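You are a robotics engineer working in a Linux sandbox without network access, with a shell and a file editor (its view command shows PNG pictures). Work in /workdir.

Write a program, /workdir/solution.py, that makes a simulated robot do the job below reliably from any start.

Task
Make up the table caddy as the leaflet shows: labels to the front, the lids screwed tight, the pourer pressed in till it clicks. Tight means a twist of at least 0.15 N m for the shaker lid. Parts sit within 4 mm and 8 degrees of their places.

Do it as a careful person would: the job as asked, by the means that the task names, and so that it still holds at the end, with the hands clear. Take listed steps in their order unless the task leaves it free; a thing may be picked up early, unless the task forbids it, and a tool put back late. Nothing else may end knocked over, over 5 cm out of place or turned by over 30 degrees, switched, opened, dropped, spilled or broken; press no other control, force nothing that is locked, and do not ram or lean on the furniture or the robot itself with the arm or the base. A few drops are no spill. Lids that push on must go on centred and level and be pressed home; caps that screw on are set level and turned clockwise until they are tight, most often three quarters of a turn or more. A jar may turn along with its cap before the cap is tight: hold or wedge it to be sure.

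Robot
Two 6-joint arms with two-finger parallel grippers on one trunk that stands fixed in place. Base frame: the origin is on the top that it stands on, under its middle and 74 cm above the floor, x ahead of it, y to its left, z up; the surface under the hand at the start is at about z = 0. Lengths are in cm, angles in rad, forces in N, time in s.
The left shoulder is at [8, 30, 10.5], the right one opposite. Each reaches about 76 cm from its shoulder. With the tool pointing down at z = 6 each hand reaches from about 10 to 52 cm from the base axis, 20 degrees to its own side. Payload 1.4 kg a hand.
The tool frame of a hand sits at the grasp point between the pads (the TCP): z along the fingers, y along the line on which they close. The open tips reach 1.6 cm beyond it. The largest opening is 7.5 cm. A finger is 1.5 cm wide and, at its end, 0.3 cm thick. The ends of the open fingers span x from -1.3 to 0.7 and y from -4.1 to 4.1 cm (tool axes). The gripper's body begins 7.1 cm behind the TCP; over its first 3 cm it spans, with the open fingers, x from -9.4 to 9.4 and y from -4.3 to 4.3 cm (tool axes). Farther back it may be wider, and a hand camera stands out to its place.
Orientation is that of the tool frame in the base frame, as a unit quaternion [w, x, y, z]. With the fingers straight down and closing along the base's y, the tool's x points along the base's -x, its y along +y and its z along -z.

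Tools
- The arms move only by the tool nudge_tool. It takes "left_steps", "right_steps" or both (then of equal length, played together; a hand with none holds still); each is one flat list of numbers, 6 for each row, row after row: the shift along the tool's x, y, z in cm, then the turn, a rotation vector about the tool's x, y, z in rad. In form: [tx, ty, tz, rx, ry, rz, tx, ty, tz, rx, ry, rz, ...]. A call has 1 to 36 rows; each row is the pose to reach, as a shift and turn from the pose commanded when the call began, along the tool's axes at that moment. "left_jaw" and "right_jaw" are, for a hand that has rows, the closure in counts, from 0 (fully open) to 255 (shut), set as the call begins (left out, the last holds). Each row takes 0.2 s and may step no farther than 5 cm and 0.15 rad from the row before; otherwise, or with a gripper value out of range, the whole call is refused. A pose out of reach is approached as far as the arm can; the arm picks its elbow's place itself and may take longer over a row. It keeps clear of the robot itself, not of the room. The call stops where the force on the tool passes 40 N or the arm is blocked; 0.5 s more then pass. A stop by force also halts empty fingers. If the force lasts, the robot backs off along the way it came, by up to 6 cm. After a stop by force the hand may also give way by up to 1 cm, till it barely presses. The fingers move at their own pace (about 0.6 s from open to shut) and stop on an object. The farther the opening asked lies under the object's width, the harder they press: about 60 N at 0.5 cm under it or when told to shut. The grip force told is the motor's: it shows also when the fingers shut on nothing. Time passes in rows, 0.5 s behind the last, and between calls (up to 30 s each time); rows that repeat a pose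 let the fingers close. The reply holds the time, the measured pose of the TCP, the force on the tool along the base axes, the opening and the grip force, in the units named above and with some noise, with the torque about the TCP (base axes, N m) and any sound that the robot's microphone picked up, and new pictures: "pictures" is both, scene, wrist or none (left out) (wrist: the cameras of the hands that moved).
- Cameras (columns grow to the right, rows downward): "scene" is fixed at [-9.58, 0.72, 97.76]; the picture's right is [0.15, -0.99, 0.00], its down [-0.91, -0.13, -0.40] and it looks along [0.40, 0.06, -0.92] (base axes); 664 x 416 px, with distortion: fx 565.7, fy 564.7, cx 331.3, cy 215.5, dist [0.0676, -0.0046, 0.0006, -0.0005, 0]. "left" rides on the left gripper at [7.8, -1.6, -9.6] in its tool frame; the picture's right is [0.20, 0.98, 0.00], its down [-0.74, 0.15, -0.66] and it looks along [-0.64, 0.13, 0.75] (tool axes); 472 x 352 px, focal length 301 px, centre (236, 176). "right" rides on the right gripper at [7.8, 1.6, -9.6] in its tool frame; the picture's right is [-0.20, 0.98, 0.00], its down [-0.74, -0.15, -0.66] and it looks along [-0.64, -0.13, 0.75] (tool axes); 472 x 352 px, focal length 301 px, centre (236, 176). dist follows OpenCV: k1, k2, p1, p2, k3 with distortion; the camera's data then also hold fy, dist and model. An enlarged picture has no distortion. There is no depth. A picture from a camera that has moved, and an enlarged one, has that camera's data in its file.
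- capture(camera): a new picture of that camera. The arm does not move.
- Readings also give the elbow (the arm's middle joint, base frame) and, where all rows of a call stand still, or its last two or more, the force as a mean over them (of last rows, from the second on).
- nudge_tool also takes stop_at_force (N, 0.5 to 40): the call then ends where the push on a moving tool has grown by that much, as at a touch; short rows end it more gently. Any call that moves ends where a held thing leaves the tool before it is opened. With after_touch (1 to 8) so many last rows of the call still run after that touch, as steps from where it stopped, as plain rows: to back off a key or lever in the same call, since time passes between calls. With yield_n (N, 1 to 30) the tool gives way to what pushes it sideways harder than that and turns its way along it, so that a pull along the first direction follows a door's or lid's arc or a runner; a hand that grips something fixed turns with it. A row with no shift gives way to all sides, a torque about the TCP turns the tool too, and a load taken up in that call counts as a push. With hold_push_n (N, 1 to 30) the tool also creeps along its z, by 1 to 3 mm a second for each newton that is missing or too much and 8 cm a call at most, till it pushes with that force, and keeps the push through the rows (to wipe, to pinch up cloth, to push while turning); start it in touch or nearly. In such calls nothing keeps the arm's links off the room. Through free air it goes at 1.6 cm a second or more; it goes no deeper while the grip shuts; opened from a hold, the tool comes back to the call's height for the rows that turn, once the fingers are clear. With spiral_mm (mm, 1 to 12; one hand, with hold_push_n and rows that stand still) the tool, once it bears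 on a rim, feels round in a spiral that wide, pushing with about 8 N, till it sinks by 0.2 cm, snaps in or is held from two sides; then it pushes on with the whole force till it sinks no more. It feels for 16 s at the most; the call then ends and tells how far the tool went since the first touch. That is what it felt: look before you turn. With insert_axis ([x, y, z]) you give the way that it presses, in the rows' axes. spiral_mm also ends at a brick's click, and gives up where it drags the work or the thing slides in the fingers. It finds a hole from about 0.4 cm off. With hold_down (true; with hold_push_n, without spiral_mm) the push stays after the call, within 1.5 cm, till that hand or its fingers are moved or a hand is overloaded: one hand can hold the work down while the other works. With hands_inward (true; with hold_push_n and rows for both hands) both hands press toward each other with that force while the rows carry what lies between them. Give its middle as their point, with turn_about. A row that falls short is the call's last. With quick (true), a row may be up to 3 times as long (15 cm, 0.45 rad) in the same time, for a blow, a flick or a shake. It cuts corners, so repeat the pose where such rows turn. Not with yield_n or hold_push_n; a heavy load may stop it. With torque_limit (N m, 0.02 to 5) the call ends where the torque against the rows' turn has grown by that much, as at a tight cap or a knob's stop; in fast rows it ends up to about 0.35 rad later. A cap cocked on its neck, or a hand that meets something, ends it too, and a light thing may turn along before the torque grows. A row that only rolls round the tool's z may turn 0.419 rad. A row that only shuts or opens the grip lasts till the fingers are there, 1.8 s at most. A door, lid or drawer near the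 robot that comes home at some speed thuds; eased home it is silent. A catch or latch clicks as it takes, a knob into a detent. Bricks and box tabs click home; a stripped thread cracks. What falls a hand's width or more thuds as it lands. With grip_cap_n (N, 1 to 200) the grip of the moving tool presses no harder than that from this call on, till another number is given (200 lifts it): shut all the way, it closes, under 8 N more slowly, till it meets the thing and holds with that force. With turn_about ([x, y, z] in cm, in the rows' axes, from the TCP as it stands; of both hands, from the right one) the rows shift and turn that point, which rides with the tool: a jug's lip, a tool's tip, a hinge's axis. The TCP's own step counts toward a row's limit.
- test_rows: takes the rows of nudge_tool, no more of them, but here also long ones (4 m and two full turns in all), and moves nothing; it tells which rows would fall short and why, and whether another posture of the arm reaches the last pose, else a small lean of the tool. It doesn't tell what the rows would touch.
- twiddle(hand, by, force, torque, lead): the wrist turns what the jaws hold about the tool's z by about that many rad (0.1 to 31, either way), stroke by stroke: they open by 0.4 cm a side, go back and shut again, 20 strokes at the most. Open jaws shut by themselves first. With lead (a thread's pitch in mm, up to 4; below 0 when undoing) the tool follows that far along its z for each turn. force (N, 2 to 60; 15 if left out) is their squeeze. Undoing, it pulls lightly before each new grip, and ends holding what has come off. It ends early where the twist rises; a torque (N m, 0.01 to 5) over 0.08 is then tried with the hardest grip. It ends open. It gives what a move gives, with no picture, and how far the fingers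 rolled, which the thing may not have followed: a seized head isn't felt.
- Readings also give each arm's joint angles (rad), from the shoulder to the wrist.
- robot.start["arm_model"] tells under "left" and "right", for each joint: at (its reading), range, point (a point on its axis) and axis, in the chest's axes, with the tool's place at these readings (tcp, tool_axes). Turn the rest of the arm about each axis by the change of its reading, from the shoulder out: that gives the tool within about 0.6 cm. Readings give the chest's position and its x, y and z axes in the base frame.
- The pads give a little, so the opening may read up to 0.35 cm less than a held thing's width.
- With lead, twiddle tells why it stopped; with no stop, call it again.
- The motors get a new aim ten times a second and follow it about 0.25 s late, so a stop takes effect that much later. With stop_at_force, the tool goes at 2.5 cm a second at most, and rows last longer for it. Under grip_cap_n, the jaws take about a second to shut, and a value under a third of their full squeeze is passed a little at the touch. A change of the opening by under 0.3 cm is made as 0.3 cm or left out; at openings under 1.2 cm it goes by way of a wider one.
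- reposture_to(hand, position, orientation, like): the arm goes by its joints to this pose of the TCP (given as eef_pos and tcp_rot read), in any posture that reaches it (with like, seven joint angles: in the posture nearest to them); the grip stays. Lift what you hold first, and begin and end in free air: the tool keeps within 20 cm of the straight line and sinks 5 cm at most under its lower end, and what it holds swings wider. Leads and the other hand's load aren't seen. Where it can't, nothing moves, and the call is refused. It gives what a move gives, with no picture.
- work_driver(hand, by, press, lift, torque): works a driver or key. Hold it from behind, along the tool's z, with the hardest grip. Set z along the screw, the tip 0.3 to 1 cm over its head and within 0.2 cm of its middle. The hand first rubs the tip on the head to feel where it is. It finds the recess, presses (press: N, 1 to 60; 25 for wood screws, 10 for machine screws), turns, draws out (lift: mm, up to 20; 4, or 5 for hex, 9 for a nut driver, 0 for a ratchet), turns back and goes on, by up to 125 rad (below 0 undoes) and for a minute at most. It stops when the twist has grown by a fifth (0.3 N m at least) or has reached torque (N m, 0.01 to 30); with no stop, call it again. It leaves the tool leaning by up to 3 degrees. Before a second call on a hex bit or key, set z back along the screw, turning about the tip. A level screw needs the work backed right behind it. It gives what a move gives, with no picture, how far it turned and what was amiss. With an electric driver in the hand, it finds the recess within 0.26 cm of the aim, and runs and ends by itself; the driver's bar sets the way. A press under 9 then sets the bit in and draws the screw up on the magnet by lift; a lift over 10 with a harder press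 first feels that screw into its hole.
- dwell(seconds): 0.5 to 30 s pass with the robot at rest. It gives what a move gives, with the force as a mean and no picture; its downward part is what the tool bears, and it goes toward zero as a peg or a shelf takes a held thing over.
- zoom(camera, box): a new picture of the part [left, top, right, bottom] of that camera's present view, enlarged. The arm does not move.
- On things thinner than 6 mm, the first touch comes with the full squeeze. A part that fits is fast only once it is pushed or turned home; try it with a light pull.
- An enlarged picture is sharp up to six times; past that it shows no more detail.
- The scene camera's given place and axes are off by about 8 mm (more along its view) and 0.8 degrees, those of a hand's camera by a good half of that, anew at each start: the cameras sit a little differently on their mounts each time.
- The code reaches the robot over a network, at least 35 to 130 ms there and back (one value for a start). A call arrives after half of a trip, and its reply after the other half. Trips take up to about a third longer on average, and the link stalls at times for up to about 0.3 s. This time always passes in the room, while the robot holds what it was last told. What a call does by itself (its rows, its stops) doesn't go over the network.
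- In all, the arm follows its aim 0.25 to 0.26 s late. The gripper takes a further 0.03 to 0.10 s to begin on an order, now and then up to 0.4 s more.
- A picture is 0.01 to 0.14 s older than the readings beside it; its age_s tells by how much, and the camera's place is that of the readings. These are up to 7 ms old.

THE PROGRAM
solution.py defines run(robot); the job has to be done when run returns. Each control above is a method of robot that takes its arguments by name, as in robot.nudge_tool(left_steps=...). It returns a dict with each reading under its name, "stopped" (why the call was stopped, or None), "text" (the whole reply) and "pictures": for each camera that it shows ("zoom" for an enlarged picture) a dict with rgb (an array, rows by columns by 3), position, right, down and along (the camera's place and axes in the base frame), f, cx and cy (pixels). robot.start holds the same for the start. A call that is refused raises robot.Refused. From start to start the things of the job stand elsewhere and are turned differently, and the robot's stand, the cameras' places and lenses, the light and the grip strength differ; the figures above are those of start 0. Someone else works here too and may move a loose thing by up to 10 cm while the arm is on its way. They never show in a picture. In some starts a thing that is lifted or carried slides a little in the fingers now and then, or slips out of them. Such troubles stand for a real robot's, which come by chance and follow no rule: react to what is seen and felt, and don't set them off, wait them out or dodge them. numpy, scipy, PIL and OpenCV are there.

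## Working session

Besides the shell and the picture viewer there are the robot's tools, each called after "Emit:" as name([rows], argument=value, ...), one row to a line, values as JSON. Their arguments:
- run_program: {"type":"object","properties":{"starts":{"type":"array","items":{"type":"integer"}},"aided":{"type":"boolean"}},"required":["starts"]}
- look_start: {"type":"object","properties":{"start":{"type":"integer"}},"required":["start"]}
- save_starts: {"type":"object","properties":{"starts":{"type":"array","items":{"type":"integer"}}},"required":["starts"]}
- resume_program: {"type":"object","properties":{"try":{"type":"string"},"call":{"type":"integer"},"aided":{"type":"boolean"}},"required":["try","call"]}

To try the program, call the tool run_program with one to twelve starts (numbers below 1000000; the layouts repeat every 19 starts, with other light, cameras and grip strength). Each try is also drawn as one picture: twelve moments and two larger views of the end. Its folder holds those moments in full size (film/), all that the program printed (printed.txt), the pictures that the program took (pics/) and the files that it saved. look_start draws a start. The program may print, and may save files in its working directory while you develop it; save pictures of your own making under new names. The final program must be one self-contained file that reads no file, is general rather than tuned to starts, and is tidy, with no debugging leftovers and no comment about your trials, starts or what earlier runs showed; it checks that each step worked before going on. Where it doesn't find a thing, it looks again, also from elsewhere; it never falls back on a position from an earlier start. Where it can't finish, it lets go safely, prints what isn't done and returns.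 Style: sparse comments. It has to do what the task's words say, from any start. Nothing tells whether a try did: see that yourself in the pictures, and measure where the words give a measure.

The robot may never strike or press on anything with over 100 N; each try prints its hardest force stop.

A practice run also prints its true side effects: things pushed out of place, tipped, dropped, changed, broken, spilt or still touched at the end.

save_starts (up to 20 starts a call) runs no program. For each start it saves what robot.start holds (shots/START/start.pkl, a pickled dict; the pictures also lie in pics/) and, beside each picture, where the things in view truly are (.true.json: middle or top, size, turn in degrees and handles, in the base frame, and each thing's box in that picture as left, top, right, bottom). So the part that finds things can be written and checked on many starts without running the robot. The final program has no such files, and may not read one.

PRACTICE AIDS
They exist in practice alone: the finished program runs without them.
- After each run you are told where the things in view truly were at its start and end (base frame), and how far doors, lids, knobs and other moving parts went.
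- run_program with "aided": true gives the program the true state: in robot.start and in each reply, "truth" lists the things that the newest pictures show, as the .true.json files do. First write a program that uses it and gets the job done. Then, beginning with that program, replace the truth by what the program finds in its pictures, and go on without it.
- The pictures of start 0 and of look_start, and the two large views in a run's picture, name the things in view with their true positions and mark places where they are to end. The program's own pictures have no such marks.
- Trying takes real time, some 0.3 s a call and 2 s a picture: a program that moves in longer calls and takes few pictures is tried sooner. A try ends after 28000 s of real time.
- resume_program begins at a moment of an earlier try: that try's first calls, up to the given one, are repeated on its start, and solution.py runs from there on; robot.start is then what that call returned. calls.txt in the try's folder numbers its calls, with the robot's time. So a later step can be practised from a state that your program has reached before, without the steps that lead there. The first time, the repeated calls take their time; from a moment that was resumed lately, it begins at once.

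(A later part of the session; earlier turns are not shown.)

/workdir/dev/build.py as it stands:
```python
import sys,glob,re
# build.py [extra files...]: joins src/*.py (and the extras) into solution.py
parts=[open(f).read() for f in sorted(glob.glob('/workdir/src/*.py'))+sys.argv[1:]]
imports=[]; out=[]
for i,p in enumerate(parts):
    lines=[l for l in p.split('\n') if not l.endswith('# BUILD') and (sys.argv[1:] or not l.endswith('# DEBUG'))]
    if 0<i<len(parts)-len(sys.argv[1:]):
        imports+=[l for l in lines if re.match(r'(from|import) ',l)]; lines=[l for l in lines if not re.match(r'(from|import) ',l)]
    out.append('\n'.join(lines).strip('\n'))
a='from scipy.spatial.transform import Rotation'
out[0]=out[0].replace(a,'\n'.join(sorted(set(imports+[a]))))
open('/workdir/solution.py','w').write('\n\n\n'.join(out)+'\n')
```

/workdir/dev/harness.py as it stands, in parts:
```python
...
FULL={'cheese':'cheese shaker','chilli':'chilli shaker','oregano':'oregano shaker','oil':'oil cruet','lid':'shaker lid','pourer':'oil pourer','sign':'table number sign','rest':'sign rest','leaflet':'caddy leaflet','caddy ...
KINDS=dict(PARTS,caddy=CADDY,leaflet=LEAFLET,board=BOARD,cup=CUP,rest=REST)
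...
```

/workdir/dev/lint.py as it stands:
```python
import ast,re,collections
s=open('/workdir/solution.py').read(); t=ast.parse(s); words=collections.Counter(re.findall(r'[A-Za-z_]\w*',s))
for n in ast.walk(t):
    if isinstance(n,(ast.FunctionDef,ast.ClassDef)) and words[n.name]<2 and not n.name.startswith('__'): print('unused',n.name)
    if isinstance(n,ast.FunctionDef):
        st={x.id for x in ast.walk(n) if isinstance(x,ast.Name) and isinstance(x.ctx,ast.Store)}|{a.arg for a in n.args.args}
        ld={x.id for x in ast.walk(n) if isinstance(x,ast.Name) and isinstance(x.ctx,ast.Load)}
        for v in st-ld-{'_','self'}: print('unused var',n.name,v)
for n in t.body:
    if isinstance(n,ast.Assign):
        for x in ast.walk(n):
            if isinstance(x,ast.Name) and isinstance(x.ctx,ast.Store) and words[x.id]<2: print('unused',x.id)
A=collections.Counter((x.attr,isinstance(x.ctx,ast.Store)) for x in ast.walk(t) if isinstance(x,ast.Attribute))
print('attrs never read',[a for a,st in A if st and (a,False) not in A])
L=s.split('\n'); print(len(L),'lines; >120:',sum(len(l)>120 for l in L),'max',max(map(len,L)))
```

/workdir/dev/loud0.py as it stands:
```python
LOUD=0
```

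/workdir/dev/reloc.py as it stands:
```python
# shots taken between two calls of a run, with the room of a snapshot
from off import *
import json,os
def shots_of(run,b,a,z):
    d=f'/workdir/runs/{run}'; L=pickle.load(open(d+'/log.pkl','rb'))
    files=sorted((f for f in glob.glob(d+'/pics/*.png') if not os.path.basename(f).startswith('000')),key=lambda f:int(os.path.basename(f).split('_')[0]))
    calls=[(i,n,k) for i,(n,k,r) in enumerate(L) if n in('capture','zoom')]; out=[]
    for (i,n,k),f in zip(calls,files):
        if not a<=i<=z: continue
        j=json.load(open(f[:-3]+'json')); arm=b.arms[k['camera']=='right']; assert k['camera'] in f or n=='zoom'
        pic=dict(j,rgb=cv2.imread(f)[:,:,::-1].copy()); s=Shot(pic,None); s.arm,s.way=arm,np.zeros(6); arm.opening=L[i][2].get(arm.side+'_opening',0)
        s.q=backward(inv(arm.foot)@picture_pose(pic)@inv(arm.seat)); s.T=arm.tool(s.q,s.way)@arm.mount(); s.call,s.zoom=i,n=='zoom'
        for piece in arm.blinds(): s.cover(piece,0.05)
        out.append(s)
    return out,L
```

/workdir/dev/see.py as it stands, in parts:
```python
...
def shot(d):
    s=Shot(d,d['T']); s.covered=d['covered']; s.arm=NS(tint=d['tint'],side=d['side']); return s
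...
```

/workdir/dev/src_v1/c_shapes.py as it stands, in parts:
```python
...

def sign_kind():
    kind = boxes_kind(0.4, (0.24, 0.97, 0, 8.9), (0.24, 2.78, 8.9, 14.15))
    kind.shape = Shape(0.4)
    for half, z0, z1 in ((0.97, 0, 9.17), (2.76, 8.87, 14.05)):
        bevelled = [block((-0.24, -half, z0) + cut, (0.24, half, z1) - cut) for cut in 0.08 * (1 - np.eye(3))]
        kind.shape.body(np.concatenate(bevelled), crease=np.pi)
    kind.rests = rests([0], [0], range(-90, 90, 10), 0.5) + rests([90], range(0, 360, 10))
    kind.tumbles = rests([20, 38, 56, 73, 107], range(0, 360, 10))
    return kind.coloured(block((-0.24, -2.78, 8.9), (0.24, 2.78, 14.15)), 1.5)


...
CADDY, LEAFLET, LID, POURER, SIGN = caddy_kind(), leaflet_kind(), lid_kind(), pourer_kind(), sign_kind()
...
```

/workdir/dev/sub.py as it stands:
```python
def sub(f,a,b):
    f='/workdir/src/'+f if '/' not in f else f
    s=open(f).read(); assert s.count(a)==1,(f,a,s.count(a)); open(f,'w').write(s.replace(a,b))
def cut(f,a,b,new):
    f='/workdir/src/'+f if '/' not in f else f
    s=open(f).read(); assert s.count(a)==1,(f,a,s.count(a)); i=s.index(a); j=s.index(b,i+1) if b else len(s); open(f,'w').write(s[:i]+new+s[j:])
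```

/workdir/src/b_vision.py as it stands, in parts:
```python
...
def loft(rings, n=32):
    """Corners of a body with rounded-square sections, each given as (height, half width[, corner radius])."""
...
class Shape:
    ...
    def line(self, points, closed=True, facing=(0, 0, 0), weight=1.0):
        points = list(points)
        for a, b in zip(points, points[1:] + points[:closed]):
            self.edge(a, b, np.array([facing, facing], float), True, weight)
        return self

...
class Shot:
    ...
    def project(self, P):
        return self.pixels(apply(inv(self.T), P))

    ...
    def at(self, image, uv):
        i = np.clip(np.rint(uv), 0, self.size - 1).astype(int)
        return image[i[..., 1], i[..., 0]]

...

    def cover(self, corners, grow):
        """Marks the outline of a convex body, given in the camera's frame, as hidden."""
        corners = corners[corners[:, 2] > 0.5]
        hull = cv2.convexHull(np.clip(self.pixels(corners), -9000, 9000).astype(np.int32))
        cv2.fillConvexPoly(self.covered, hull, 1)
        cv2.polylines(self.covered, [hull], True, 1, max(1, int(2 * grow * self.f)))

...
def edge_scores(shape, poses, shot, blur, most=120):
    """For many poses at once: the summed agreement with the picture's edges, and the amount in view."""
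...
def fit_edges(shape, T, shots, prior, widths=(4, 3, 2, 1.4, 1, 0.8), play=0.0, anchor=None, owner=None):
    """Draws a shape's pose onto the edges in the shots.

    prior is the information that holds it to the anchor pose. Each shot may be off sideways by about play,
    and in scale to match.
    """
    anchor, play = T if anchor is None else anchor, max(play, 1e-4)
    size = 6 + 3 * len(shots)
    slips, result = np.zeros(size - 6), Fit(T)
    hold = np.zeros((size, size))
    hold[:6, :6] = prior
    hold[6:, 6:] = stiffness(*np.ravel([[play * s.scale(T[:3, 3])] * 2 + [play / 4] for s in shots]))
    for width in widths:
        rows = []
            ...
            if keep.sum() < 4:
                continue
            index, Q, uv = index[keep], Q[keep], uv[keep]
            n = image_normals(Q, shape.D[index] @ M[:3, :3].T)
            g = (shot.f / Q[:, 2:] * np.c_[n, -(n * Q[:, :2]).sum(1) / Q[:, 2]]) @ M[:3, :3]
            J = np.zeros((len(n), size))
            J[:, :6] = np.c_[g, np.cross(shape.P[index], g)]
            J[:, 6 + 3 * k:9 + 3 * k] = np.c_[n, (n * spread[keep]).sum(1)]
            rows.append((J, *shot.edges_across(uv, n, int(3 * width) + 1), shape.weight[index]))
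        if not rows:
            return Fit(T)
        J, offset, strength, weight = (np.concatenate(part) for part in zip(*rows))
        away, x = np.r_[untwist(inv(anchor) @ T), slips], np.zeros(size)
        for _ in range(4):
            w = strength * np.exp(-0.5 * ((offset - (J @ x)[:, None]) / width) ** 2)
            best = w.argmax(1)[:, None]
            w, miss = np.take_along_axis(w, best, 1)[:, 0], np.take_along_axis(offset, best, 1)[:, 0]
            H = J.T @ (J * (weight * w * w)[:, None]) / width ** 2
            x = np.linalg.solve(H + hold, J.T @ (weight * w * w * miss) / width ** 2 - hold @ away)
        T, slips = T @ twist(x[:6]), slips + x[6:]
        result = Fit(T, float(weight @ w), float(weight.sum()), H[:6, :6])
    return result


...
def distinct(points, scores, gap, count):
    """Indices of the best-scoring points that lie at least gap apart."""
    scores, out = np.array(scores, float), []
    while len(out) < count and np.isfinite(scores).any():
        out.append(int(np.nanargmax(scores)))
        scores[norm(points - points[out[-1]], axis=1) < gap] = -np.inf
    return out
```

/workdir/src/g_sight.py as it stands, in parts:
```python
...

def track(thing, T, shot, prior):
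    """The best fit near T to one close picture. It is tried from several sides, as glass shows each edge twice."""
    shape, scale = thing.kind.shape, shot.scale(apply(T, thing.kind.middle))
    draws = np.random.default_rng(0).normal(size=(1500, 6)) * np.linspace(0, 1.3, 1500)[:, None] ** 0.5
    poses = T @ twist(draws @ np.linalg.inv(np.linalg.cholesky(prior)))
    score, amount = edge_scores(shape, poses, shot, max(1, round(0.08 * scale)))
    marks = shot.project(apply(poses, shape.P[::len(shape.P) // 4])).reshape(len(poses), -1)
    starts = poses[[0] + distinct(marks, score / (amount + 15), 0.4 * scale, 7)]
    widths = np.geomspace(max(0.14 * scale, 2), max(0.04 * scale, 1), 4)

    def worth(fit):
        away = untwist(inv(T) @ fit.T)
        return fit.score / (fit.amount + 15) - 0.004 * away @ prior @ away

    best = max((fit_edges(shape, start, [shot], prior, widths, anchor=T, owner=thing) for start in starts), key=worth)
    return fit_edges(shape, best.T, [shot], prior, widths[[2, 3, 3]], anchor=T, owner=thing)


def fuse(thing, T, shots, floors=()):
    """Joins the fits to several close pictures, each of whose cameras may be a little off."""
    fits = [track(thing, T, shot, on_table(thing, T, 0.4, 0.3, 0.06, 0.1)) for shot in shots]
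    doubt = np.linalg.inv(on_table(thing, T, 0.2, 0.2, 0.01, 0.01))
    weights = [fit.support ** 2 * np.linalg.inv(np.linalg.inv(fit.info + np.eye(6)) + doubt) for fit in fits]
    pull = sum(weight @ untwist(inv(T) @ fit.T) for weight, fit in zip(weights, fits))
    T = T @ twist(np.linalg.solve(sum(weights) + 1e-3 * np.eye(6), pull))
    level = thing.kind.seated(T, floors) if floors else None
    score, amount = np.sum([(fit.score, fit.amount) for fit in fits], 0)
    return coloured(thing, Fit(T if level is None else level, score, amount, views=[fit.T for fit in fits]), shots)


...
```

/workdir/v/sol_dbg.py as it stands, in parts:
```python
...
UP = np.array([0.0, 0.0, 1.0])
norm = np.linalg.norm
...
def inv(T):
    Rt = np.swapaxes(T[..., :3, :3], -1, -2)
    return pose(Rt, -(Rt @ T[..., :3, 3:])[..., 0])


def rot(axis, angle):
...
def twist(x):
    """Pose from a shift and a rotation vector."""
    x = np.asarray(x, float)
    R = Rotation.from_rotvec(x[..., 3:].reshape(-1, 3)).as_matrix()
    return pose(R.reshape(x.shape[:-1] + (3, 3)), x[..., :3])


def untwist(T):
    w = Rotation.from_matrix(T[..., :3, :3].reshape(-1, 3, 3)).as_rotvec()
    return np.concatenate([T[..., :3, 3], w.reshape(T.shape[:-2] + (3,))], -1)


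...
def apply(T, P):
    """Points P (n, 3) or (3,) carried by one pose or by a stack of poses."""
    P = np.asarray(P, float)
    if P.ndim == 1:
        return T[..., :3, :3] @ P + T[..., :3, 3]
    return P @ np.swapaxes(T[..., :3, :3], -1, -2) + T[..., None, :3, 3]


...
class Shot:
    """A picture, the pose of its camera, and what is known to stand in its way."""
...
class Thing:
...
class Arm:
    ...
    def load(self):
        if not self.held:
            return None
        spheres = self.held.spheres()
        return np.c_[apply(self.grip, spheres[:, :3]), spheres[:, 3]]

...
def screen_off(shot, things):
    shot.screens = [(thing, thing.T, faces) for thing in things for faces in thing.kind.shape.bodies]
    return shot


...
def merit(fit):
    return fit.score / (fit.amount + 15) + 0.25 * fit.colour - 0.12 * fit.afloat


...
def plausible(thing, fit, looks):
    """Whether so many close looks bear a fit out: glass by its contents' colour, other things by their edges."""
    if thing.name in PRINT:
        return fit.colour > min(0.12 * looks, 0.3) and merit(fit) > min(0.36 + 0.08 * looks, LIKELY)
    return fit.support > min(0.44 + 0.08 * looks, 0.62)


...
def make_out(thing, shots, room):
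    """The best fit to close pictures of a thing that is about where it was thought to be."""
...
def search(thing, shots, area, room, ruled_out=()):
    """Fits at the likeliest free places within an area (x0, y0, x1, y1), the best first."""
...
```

View /workdir/v/a.png

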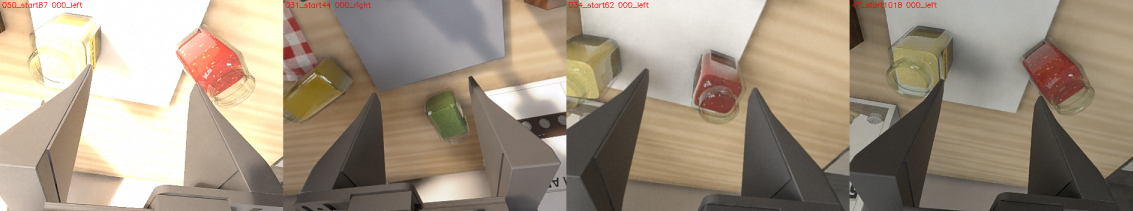

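```bash
cd /workdir && python - <<'E'
import sys; sys.path.insert(0,'dev')
from sub import *
sub('b_vision.py','''    def cover(self, corners, grow):''','''    def glare(self, uv):
        return self.at(self.smooth, uv).min(-1) > 242

    def cover(self, corners, grow):''')
sub('b_vision.py','''    and in scale to match.
''','''    and in scale to match. An edge that is lost in glare counts little against the fit.
''')
sub('b_vision.py','int(3 * width) + 1), shape.weight[index]))','int(3 * width) + 1), shape.weight[index], shot.glare(uv)))')
sub('b_vision.py','J, offset, strength, weight = (np','J, offset, strength, weight, glare = (np')
sub('b_vision.py','float(weight.sum()), H[:6, :6])','float(weight @ np.maximum(w, 1 - 0.7 * glare)), H[:6, :6])')
sub('c_shapes.py','def sign_kind():','''def pierced(lid, turn):
    """A lid's shape with its outer ring of holes, turned by an angle."""
    shape = copy.copy(lid)
    for hole in rot(2, turn + np.arange(12) * np.pi / 6) @ (1.296, 0, 0):
        shape.line(hole + loft([(1.8, 0.22)], 4), facing=UP)
    return shape


def sign_kind():''')
cut('g_sight.py','def track(thing, T, shot, prior):','def fuse(','''def track(thing, T, shot, prior):
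    """The best fit near T to one close picture. It is tried from several sides, as glass shows each edge twice."""
    outline, scale = thing.kind.shape, shot.scale(apply(T, thing.kind.middle))
    draws = np.random.default_rng(0).normal(size=(1500, 6)) * np.linspace(0, 1.3, 1500)[:, None] ** 0.5
    poses = T @ twist(draws @ np.linalg.inv(np.linalg.cholesky(prior)))
    marks = shot.project(apply(poses, outline.P[::len(outline.P) // 4])).reshape(len(poses), -1)
    widths, fits = np.geomspace(max(0.14 * scale, 2), max(0.04 * scale, 1), 4), []
    # In glare, little of a lid shows but its holes.
    dazzled = thing.kind is LID and shot.glare(shot.project(apply(T, outline.P))).mean() > 0.3
    for shape in PIERCED_LIDS if dazzled else [outline]:
        score, amount = edge_scores(shape, poses, shot, max(1, round(0.08 * scale)))
        for start in poses[[0] + distinct(marks, score / (amount + 15), 0.4 * scale, 7)]:
            fit = fit_edges(shape, start, [shot], prior, widths, anchor=T, owner=thing)
            away = untwist(inv(T) @ fit.T)
            fits.append((fit.score / (fit.amount + 15) - 0.004 * away @ prior @ away, shape, fit.T))
    _, shape, best = max(fits, key=lambda found: found[0])
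    return fit_edges(shape, best, [shot], prior, widths[[2, 3, 3]], anchor=T, owner=thing)


''')
E
tail -12 src/c_shapes.py | cut -c1-140; cat dev/s4.py
```

```text
CUP_ON_BOARD = (-7.5, -4.5, BOARD_TOP)
PRINT = {"cheese": (2.95, 0.55, -1), "chilli": (2.95, 0.72, 1), "oregano": (3.0, 0.46, 1), "oil": (2.05, 0.95, 1)}


def finger_corners(opening):
    """Corners of convex pieces that enclose the fingers and the palm, in the tool frame."""
    profile = [(1.62, -0.8, 0.3), (-1.5, -3.6, 0.8), (-4.0, -6.3, 1.75), (-6.0, -10.2, 2.7), (-7.2, -10.2, 2.7)]
    pieces = [block((-10, -max(opening / 2 + 2.7, 5.2), -9), (0.9, max(opening / 2 + 2.7, 5.2), -6.5))]
    for s, pair in itertools.product((-1, 1), zip(profile, profile[1:])):
        pieces.append(np.array([(x, s * (opening / 2 + y), z) for z, back, thick in pair
                                for x in (back, 0.75) for y in (0, thick)]))
    return pieces
# s4.py name runglob : make_out on recorded first close-ups, as a fallen thing
from reloc import *
from multiprocessing import Pool
name=sys.argv[1]
def one(run):
    d=f'/workdir/runs/{run}'; SH=pickle.load(open(d+'/shots.pkl','rb')); out=[]
    snaps=sorted((pickle.load(open(f,'rb'))['n'],os.path.basename(f)[:-4]) for f in glob.glob(d+'/snap_*.pkl')); cur=None; last=-9
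    for j,(call,tag,p,fits,truth) in enumerate(SH):
        if tag!='measure' or fits[0][0]!=name: continue
        first=call>last+3; last=call
        if not first: continue
        sn=max([s for s in snaps if s[0]<=call] or [snaps[0]])
        if sn!=cur: cur=sn; b=load(run,run+'/'+sn[1],sn[0]); L=pickle.load(open(d+'/log.pkl','rb'))
        ts=[t for t in L[call][2].get('truth') or [] if t['name'].endswith(FULL[name])]; T=fits[0][1]; kind=KINDS[name]
        t=min(ts,key=lambda t:norm(apply(T,kind.middle)-t['centre']),default=None)
        if t is not None and norm(apply(T,kind.middle)-t['centre'])>2.5: t=None
        room=copy.copy(b.room); room.things=[o for o in b.room.things if o.kind is not kind]
        s=Shot(p,p['T']); s.covered=p['covered']; s.arm=b.arms[p['side']=='right']; s=screen_off(s,room.things)
        th=Thing(name,kind,T,fallen=True); f=make_out(th,[s],room); tilt=57.3*np.arccos(np.clip(f.T[2,2],-1,1))
        out.append((run,j,t and t['tilt'],tilt,merit(f),f.support,f.colour,f.amount,plausible(th,f,1)))
    return out
if __name__=='__main__':
    runs=[d.split('/')[-1] for g in sys.argv[2:] for d in sorted(glob.glob('/workdir/runs/'+g))]; R=[]
    with Pool(2,maxtasksperchild=1) as p:
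        for o in p.imap(one,runs): R+=o
    good=[r for r in R if r[2] is not None and abs(r[2]-r[3])<12 and r[8]]
    for k,g in (('up',[r for r in good if r[2]<45]),('other',[r for r in good if r[2]>=45])): print(k,len(g),'merit,support,colour pct',*np.percentile([r[4:7] for r in g] or [[0]*3],(0,10,50),0))
    for r in R:
        if r not in good and (r[2] is not None or r[8]): print('%s #%d true %s got %.0f m%.2f s%.2f c%.2f a%.0f %s'%r)
    print('ghosts rejected',sum(r[2] is None and not r[8] for r in R))
```

Emit:
save_starts(starts=[100,101,102,103,104,105,106,107,108,109,110,111,112,113,114,115,116,117,118,119])

```text
shots/100: start.pkl, pics/000_scene.true.json, pics/000_right.true.json, pics/000_left.true.json
shots/101: start.pkl, pics/000_scene.true.json, pics/000_right.true.json, pics/000_left.true.json
shots/102: start.pkl, pics/000_scene.true.json, pics/000_right.true.json, pics/000_left.true.json
shots/103: start.pkl, pics/000_scene.true.json, pics/000_right.true.json, pics/000_left.true.json
shots/104: start.pkl, pics/000_scene.true.json, pics/000_right.true.json, pics/000_left.true.json
shots/105: start.pkl, pics/000_scene.true.json, pics/000_right.true.json, pics/000_left.true.json
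shots/106: start.pkl, pics/000_scene.true.json, pics/000_right.true.json, pics/000_left.true.json
shots/107: start.pkl, pics/000_scene.true.json, pics/000_right.true.json, pics/000_left.true.json
shots/108: start.pkl, pics/000_scene.true.json, pics/000_right.true.json, pics/000_left.true.json
shots/109: start.pkl, pics/000_scene.true.json, pics/000_right.true.json, pics/000_left.true.json
shots/110: start.pkl, pics/000_scene.true.json, pics/000_right.true.json, pics/000_left.true.json
shots/111: start.pkl, pics/000_scene.true.json, pics/000_right.true.json, pics/000_left.true.json
shots/112: start.pkl, pics/000_scene.true.json, pics/000_right.true.json, pics/000_left.true.json
shots/113: start.pkl, pics/000_scene.true.json, pics/000_right.true.json, pics/000_left.true.json
shots/114: start.pkl, pics/000_scene.true.json, pics/000_right.true.json, pics/000_left.true.json
shots/115: start.pkl, pics/000_scene.true.json, pics/000_right.true.json, pics/000_left.true.json
shots/116: start.pkl, pics/000_scene.true.json, pics/000_right.true.json, pics/000_left.true.json
shots/117: start.pkl, pics/000_scene.true.json, pics/000_right.true.json, pics/000_left.true.json
shots/118: start.pkl, pics/000_scene.true.json, pics/000_right.true.json, pics/000_left.true.json
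shots/119: start.pkl, pics/000_scene.true.json, pics/000_right.true.json, pics/000_left.true.json
```

```bash
cd /workdir && grep -n "lid_kind()" src/c_shapes.py && python - <<'E'
import sys; sys.path.insert(0,'dev')
from sub import *
sub('c_shapes.py','CUP_ON_BOARD = ','PIERCED_LIDS = [pierced(LID.shape, turn) for turn in np.arange(6) * np.pi / 36]\nCUP_ON_BOARD = ')
E
cat > dev/expo.py <<'E'
import glob,cv2,numpy as np,re
R={}
for f in glob.glob('/workdir/shots/*/pics/000_[lr]*t.png')+glob.glob('/workdir/runs/*/pics/000_[lr]*t.png'):
    m=re.search(r'(?:shots/|_start)(\d+)/pics/000_(.)',f); k=(int(m[1]),m[2])
    if k not in R: i=cv2.imread(f); R[k]=((i.min(2)>242).mean(),np.percentile(i[:200],75))
print(len(R)//2,'starts; brightest',['%d%s %.2f/%d'%(*k,*v) for k,v in sorted(R.items(),key=lambda x:-x[1][0])[:8]])
print('darkest',['%d%s %d'%(*k,v[1]) for k,v in sorted(R.items(),key=lambda x:x[1][1])[:8]])
E
python dev/expo.py
cat > dev/s5.py <<'E'
# s5.py name run : make_out on the recorded groups of close-ups, with errors against the truth
from reloc import *
name,run=sys.argv[1:3]; d=f'/workdir/runs/{run}'; SH=pickle.load(open(d+'/shots.pkl','rb')); b=load(run,run+'/snap_wake'); kind=KINDS[name]; n=0
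room=copy.copy(b.room); room.things=[o for o in b.room.things if o.kind is not kind]
for j,(call,tag,p,fits,truth) in enumerate(SH):
    if tag!='measure' or fits[0][0]!=name: continue
    T=fits[0][1]; t=min([t for t in truth if t['name'].endswith(FULL[name])],key=lambda t:norm(apply(T,kind.middle)-t['centre']))
    s=Shot(p,p['T']); s.covered=p['covered']; s.arm=b.arms[p['side']=='right']; s=screen_off(s,room.things)
    th=Thing(name,kind,T); f=make_out(th,[s],room); n+=1
    print('#%d%s'%(j,p['side'][0]),(apply(f.T,kind.middle)-t['centre']).round(2),'t%.0f/%d m%.2f s%.2f c%.2f a%.0f'%(57.3*np.arccos(np.clip(f.T[2,2],-1,1)),t['tilt'],merit(f),f.support,f.colour,f.amount),plausible(th,f,1))
    if n>=int(sys.argv[3]): break
E
cd dev && OMP_NUM_THREADS=1 python s5.py lid 050_start87 16
```

```text
135:def lid_kind():
180:CADDY, LEAFLET, LID, POURER, SIGN = caddy_kind(), leaflet_kind(), lid_kind(), pourer_kind(), sign_kind()
129 starts; brightest ['87l 0.31/255', '16l 0.14/226', '71l 0.09/244', '70l 0.02/178', '44r 0.02/156', '52l 0.01/210', '87r 0.01/128', '112r 0.01/184']
darkest ['116r 92', '86r 96', '11r 100', '1006r 104', '28r 104', '79r 106', '69r 107', '34r 107']
#3l [-0.35  0.08  0.  ] t0/0 m0.88 s0.84 c0.67 a88 True
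#4l [-0.19  0.11  0.  ] t0/0 m0.81 s0.73 c0.75 a85 True
#5l [-0.3   0.08  0.  ] t0/0 m0.88 s0.83 c0.67 a93 True
#6l [-0.3   0.08  0.  ] t0/0 m0.88 s0.82 c0.68 a104 True
#7l [-0.14 -0.01  0.  ] t0/0 m0.90 s0.82 c0.75 a104 True
#8l [-0.07  0.03  0.  ] t0/0 m0.81 s0.73 c0.76 a85 True
#9l [-0.09  0.03  0.  ] t0/0 m0.77 s0.70 c0.75 a77 True
#10l [-0.27  0.21  0.  ] t0/0 m0.80 s0.72 c0.76 a82 True
#11r [-0.01 -0.05  0.  ] t0/0 m0.61 s0.83 c0.07 a37 True
#12l [-0.05  0.15  0.  ] t0/0 m0.79 s0.71 c0.76 a82 True
#13r [5.95 5.15 0.65] t130/0 m0.52 s0.60 c0.00 a108 True
#14r [6.07 4.62 1.22] t130/0 m0.31 s0.28 c0.28 a87 False
#15l [-0.1   0.05  0.  ] t0/0 m0.80 s0.73 c0.75 a82 True
#20l [-0.19  0.22  0.  ] t0/0 m0.82 s0.74 c0.76 a82 True
#21l [-0.18  0.17  0.  ] t0/0 m0.82 s0.74 c0.76 a88 True
#22r [ 5.08 12.29  0.44] t105/0 m0.45 s0.60 c0.00 a47 True
```

```bash
cd /workdir; grep -B12 -A2 "poise:19.* < set_down\|poise:19.*< feed" runs/050_start86/lines.txt | grep -v " hold " | cut -c1-150 | head -12; grep -B4 -A5 " < " runs/050_start91/lines.txt | cut -c1-170; python - <<'E'
import pickle,numpy as np,re
np.set_printoptions(precision=3,suppress=True,linewidth=200)
n=int([l for l in open('/workdir/runs/050_start86/lines.txt') if re.search(r'poise:\d+ <',l) and 'travel' not in l][0].split()[0])
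L=pickle.load(open('/workdir/runs/050_start86/log.pkl','rb'))
for i in range(n-10,n+1):
    c,k,r=L[i]
    if c=='nudge_tool':
        h='left' if 'left_steps' in k else 'right'; print(i,np.array(k[h+'_steps'][-6:]),len(k[h+'_steps'])//6,r[h+'_eef_pos'],r[h+'_joint angles'],r['stopped'])
E
```

```text
207    caddy 0.76 136 [-0.04 -0.02  0.08 -0.05  0.45 -0.03] #31 caddy d[ 0.13 -0.11 -0.12] t0/0 y0
207    poise F [0.6, -0.4, -2.3] Mz 0.01 op 4.83 err [0.31 0.08 0.01] 2.5
211    caddy 0.77 144 [-0.04 -0.02  0.11 -0.08  0.43 -0.03] #33 caddy d[ 0.13 -0.1  -0.09] t0/0 y0
211    poise F [0.1, 0.3, -1.7] Mz -0.02 op 4.83 err [-0.32  0.11 -0.13] 2.3
215    caddy 0.77 139 [-0.05  0.04  0.09  0.02  0.45 -0.07] #35 caddy d[ 0.13 -0.05 -0.11] t0/0 y0
215    poise F [0.1, 0.0, -2.0] Mz 0.01 op 4.83 err [ 0.29 -0.1   0.02] 1.9
220    caddy 0.77 138 [-0.09 -0.04  0.08  0.04  0.4  -0.11] #37 caddy d[ 0.08 -0.13 -0.12] t0/0 y0
220    poise F [-0.1, 0.3, -1.1] Mz -0.01 op 4.8 err [-0.23  0.19  0.02] 1.6
223   poise:1974 < feed:1993 < pocket:2139 < persist:2334
snap trouble224 call 223 MB 338
--
269    poise F [1.3, 0.2, -1.5] Mz 0.0 op 4.55 err [ 0.03  0.11 -0.18] 0.4
629    lower F [0.0, -2.9, 0.9] Mz 0.02 op 2.33 err [0.07 0.08 0.07] 0.3
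630    lower F [1.9, -3.4, 0.9] Mz 0.04 op 2.33 err [ 0.06 -0.05 -0.07] 0.2
631    lower F [1.2, -3.5, 0.7] Mz 0.04 op 2.33 err [-0.02 -0.01  0.32] 0.7
632    lower F [0.6, 1.5, 2.0] Mz 0.03 op 2.33 err [-0.04 -0.03  0.62] 0.8
635   travel:976 < park:1043 < use:1454 < come_near:1591 < close_up:1597
snap trouble636 call 635 MB 340
643   caddy at 0.77 315 [-0.02  0.07  0.01] #91 caddy d[ 0.07  0.08 -0.19] t1/0 y0
645    measure oil 1 0.75 0.61 127 0.80 #92 oil d[0.17 0.01 0.  ] t0/0 y1
645    marks [0.92  nan  nan  nan]
647    measure oil 2 0.77 0.61 245 0.79 #93 oil d[0.07 0.1  0.  ] t0/0 y1 faced
213 [ 0.063 -0.099  0.084  0.002  0.004  0.001] 2 [35.15, 6.59, 8.01] [0.89, -0.096, 0.0, 2.396, -0.052, 2.182, 0.461] None
214 [-0.308 -0.079 -0.087  0.003 -0.007 -0.006] 2 [35.21, 6.53, 8.16] [0.89, -0.098, 0.0, 2.393, -0.052, 2.18, 0.461] None
216 [ 0.48   0.25  -0.212  0.014  0.028  0.022] 2 [34.95, 6.47, 8.13] [0.885, -0.108, 0.0, 2.396, -0.042, 2.15, 0.45] None
217 [ 0.004  0.287 -0.023 -0.004  0.007  0.007] 2 [34.95, 6.84, 7.98] [0.876, -0.112, 0.0, 2.396, -0.028, 2.14, 0.438] None
218 [-0.159 -0.1   -0.057 -0.002 -0.005 -0.009] 2 [34.89, 6.87, 7.95] [0.876, -0.112, 0.0, 2.395, -0.021, 2.143, 0.447] None
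219 [-0.245 -0.147 -0.019  0.003 -0.01  -0.001] 2 [34.96, 6.69, 8.25] [0.881, -0.112, 0.0, 2.388, -0.019, 2.15, 0.447] None
221 [ 0.192 -0.143  0.295 -0.014 -0.014 -0.008] 2 [35.22, 6.42, 8.43] [0.888, -0.105, 0.0, 2.389, -0.051, 2.171, 0.449] None
222 [ 0.188  0.014  0.052 -0.004  0.002 -0.002] 2 [35.21, 6.45, 8.17] [0.89, -0.096, 0.0, 2.391, -0.051, 2.176, 0.457] None
223 [-0.107 -0.059 -0.1    0.006 -0.002  0.004] 2 [35.17, 6.4, 8.19] [0.892, -0.098, 0.0, 2.391, -0.051, 2.18, 0.457] None
```

```bash
cd /workdir && python dev/build.py && python dev/lint.py; wc -l solution.py; OMP_NUM_THREADS=1 python -c "import solution; print('ok')"; ls
```

```text
unused var wake _attempt
attrs never read []
2371 lines; >120: 0 max 120
2370 solution.py
ok
[ctx12] dev/final_v2.py = lean final; unaided 1010-1018,1020-1022 = run 047
[ctx12] 047 (v2 unaided): 11 ran OK (1014 slip; 1017 refused row + out of reach; 1022 mover), 1013 simulator could not run
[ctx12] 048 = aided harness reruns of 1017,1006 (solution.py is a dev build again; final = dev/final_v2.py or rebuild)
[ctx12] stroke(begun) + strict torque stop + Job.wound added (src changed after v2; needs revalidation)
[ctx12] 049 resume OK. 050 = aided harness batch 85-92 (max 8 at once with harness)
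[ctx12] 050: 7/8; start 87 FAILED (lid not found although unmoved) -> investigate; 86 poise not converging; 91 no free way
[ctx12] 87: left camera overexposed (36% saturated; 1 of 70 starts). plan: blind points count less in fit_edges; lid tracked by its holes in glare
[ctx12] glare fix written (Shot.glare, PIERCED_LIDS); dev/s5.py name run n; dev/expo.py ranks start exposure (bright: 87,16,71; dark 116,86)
dev
pics
runs
shots
solution.py
src
start0
v
```

```bash
cd /workdir && python dev/build.py dev/loud0.py dev/harness.py; wc -l solution.py; grep -n "wake" src/*.py
```

```text
2477 solution.py
src/h_bench.py:19:        self.shots, self.awake = [], False
src/h_bench.py:26:    def wake(self, _attempt):
src/h_bench.py:47:        self.shots, self.awake = [], True
src/k_job.py:265:        if self.awake:
src/k_job.py:267:        if self.awake and attempt in (2, 5):
src/k_job.py:288:        if not self.persist(self.wake):
src/k_job.py:290:        snap(self, "wake")  # DEBUG
```

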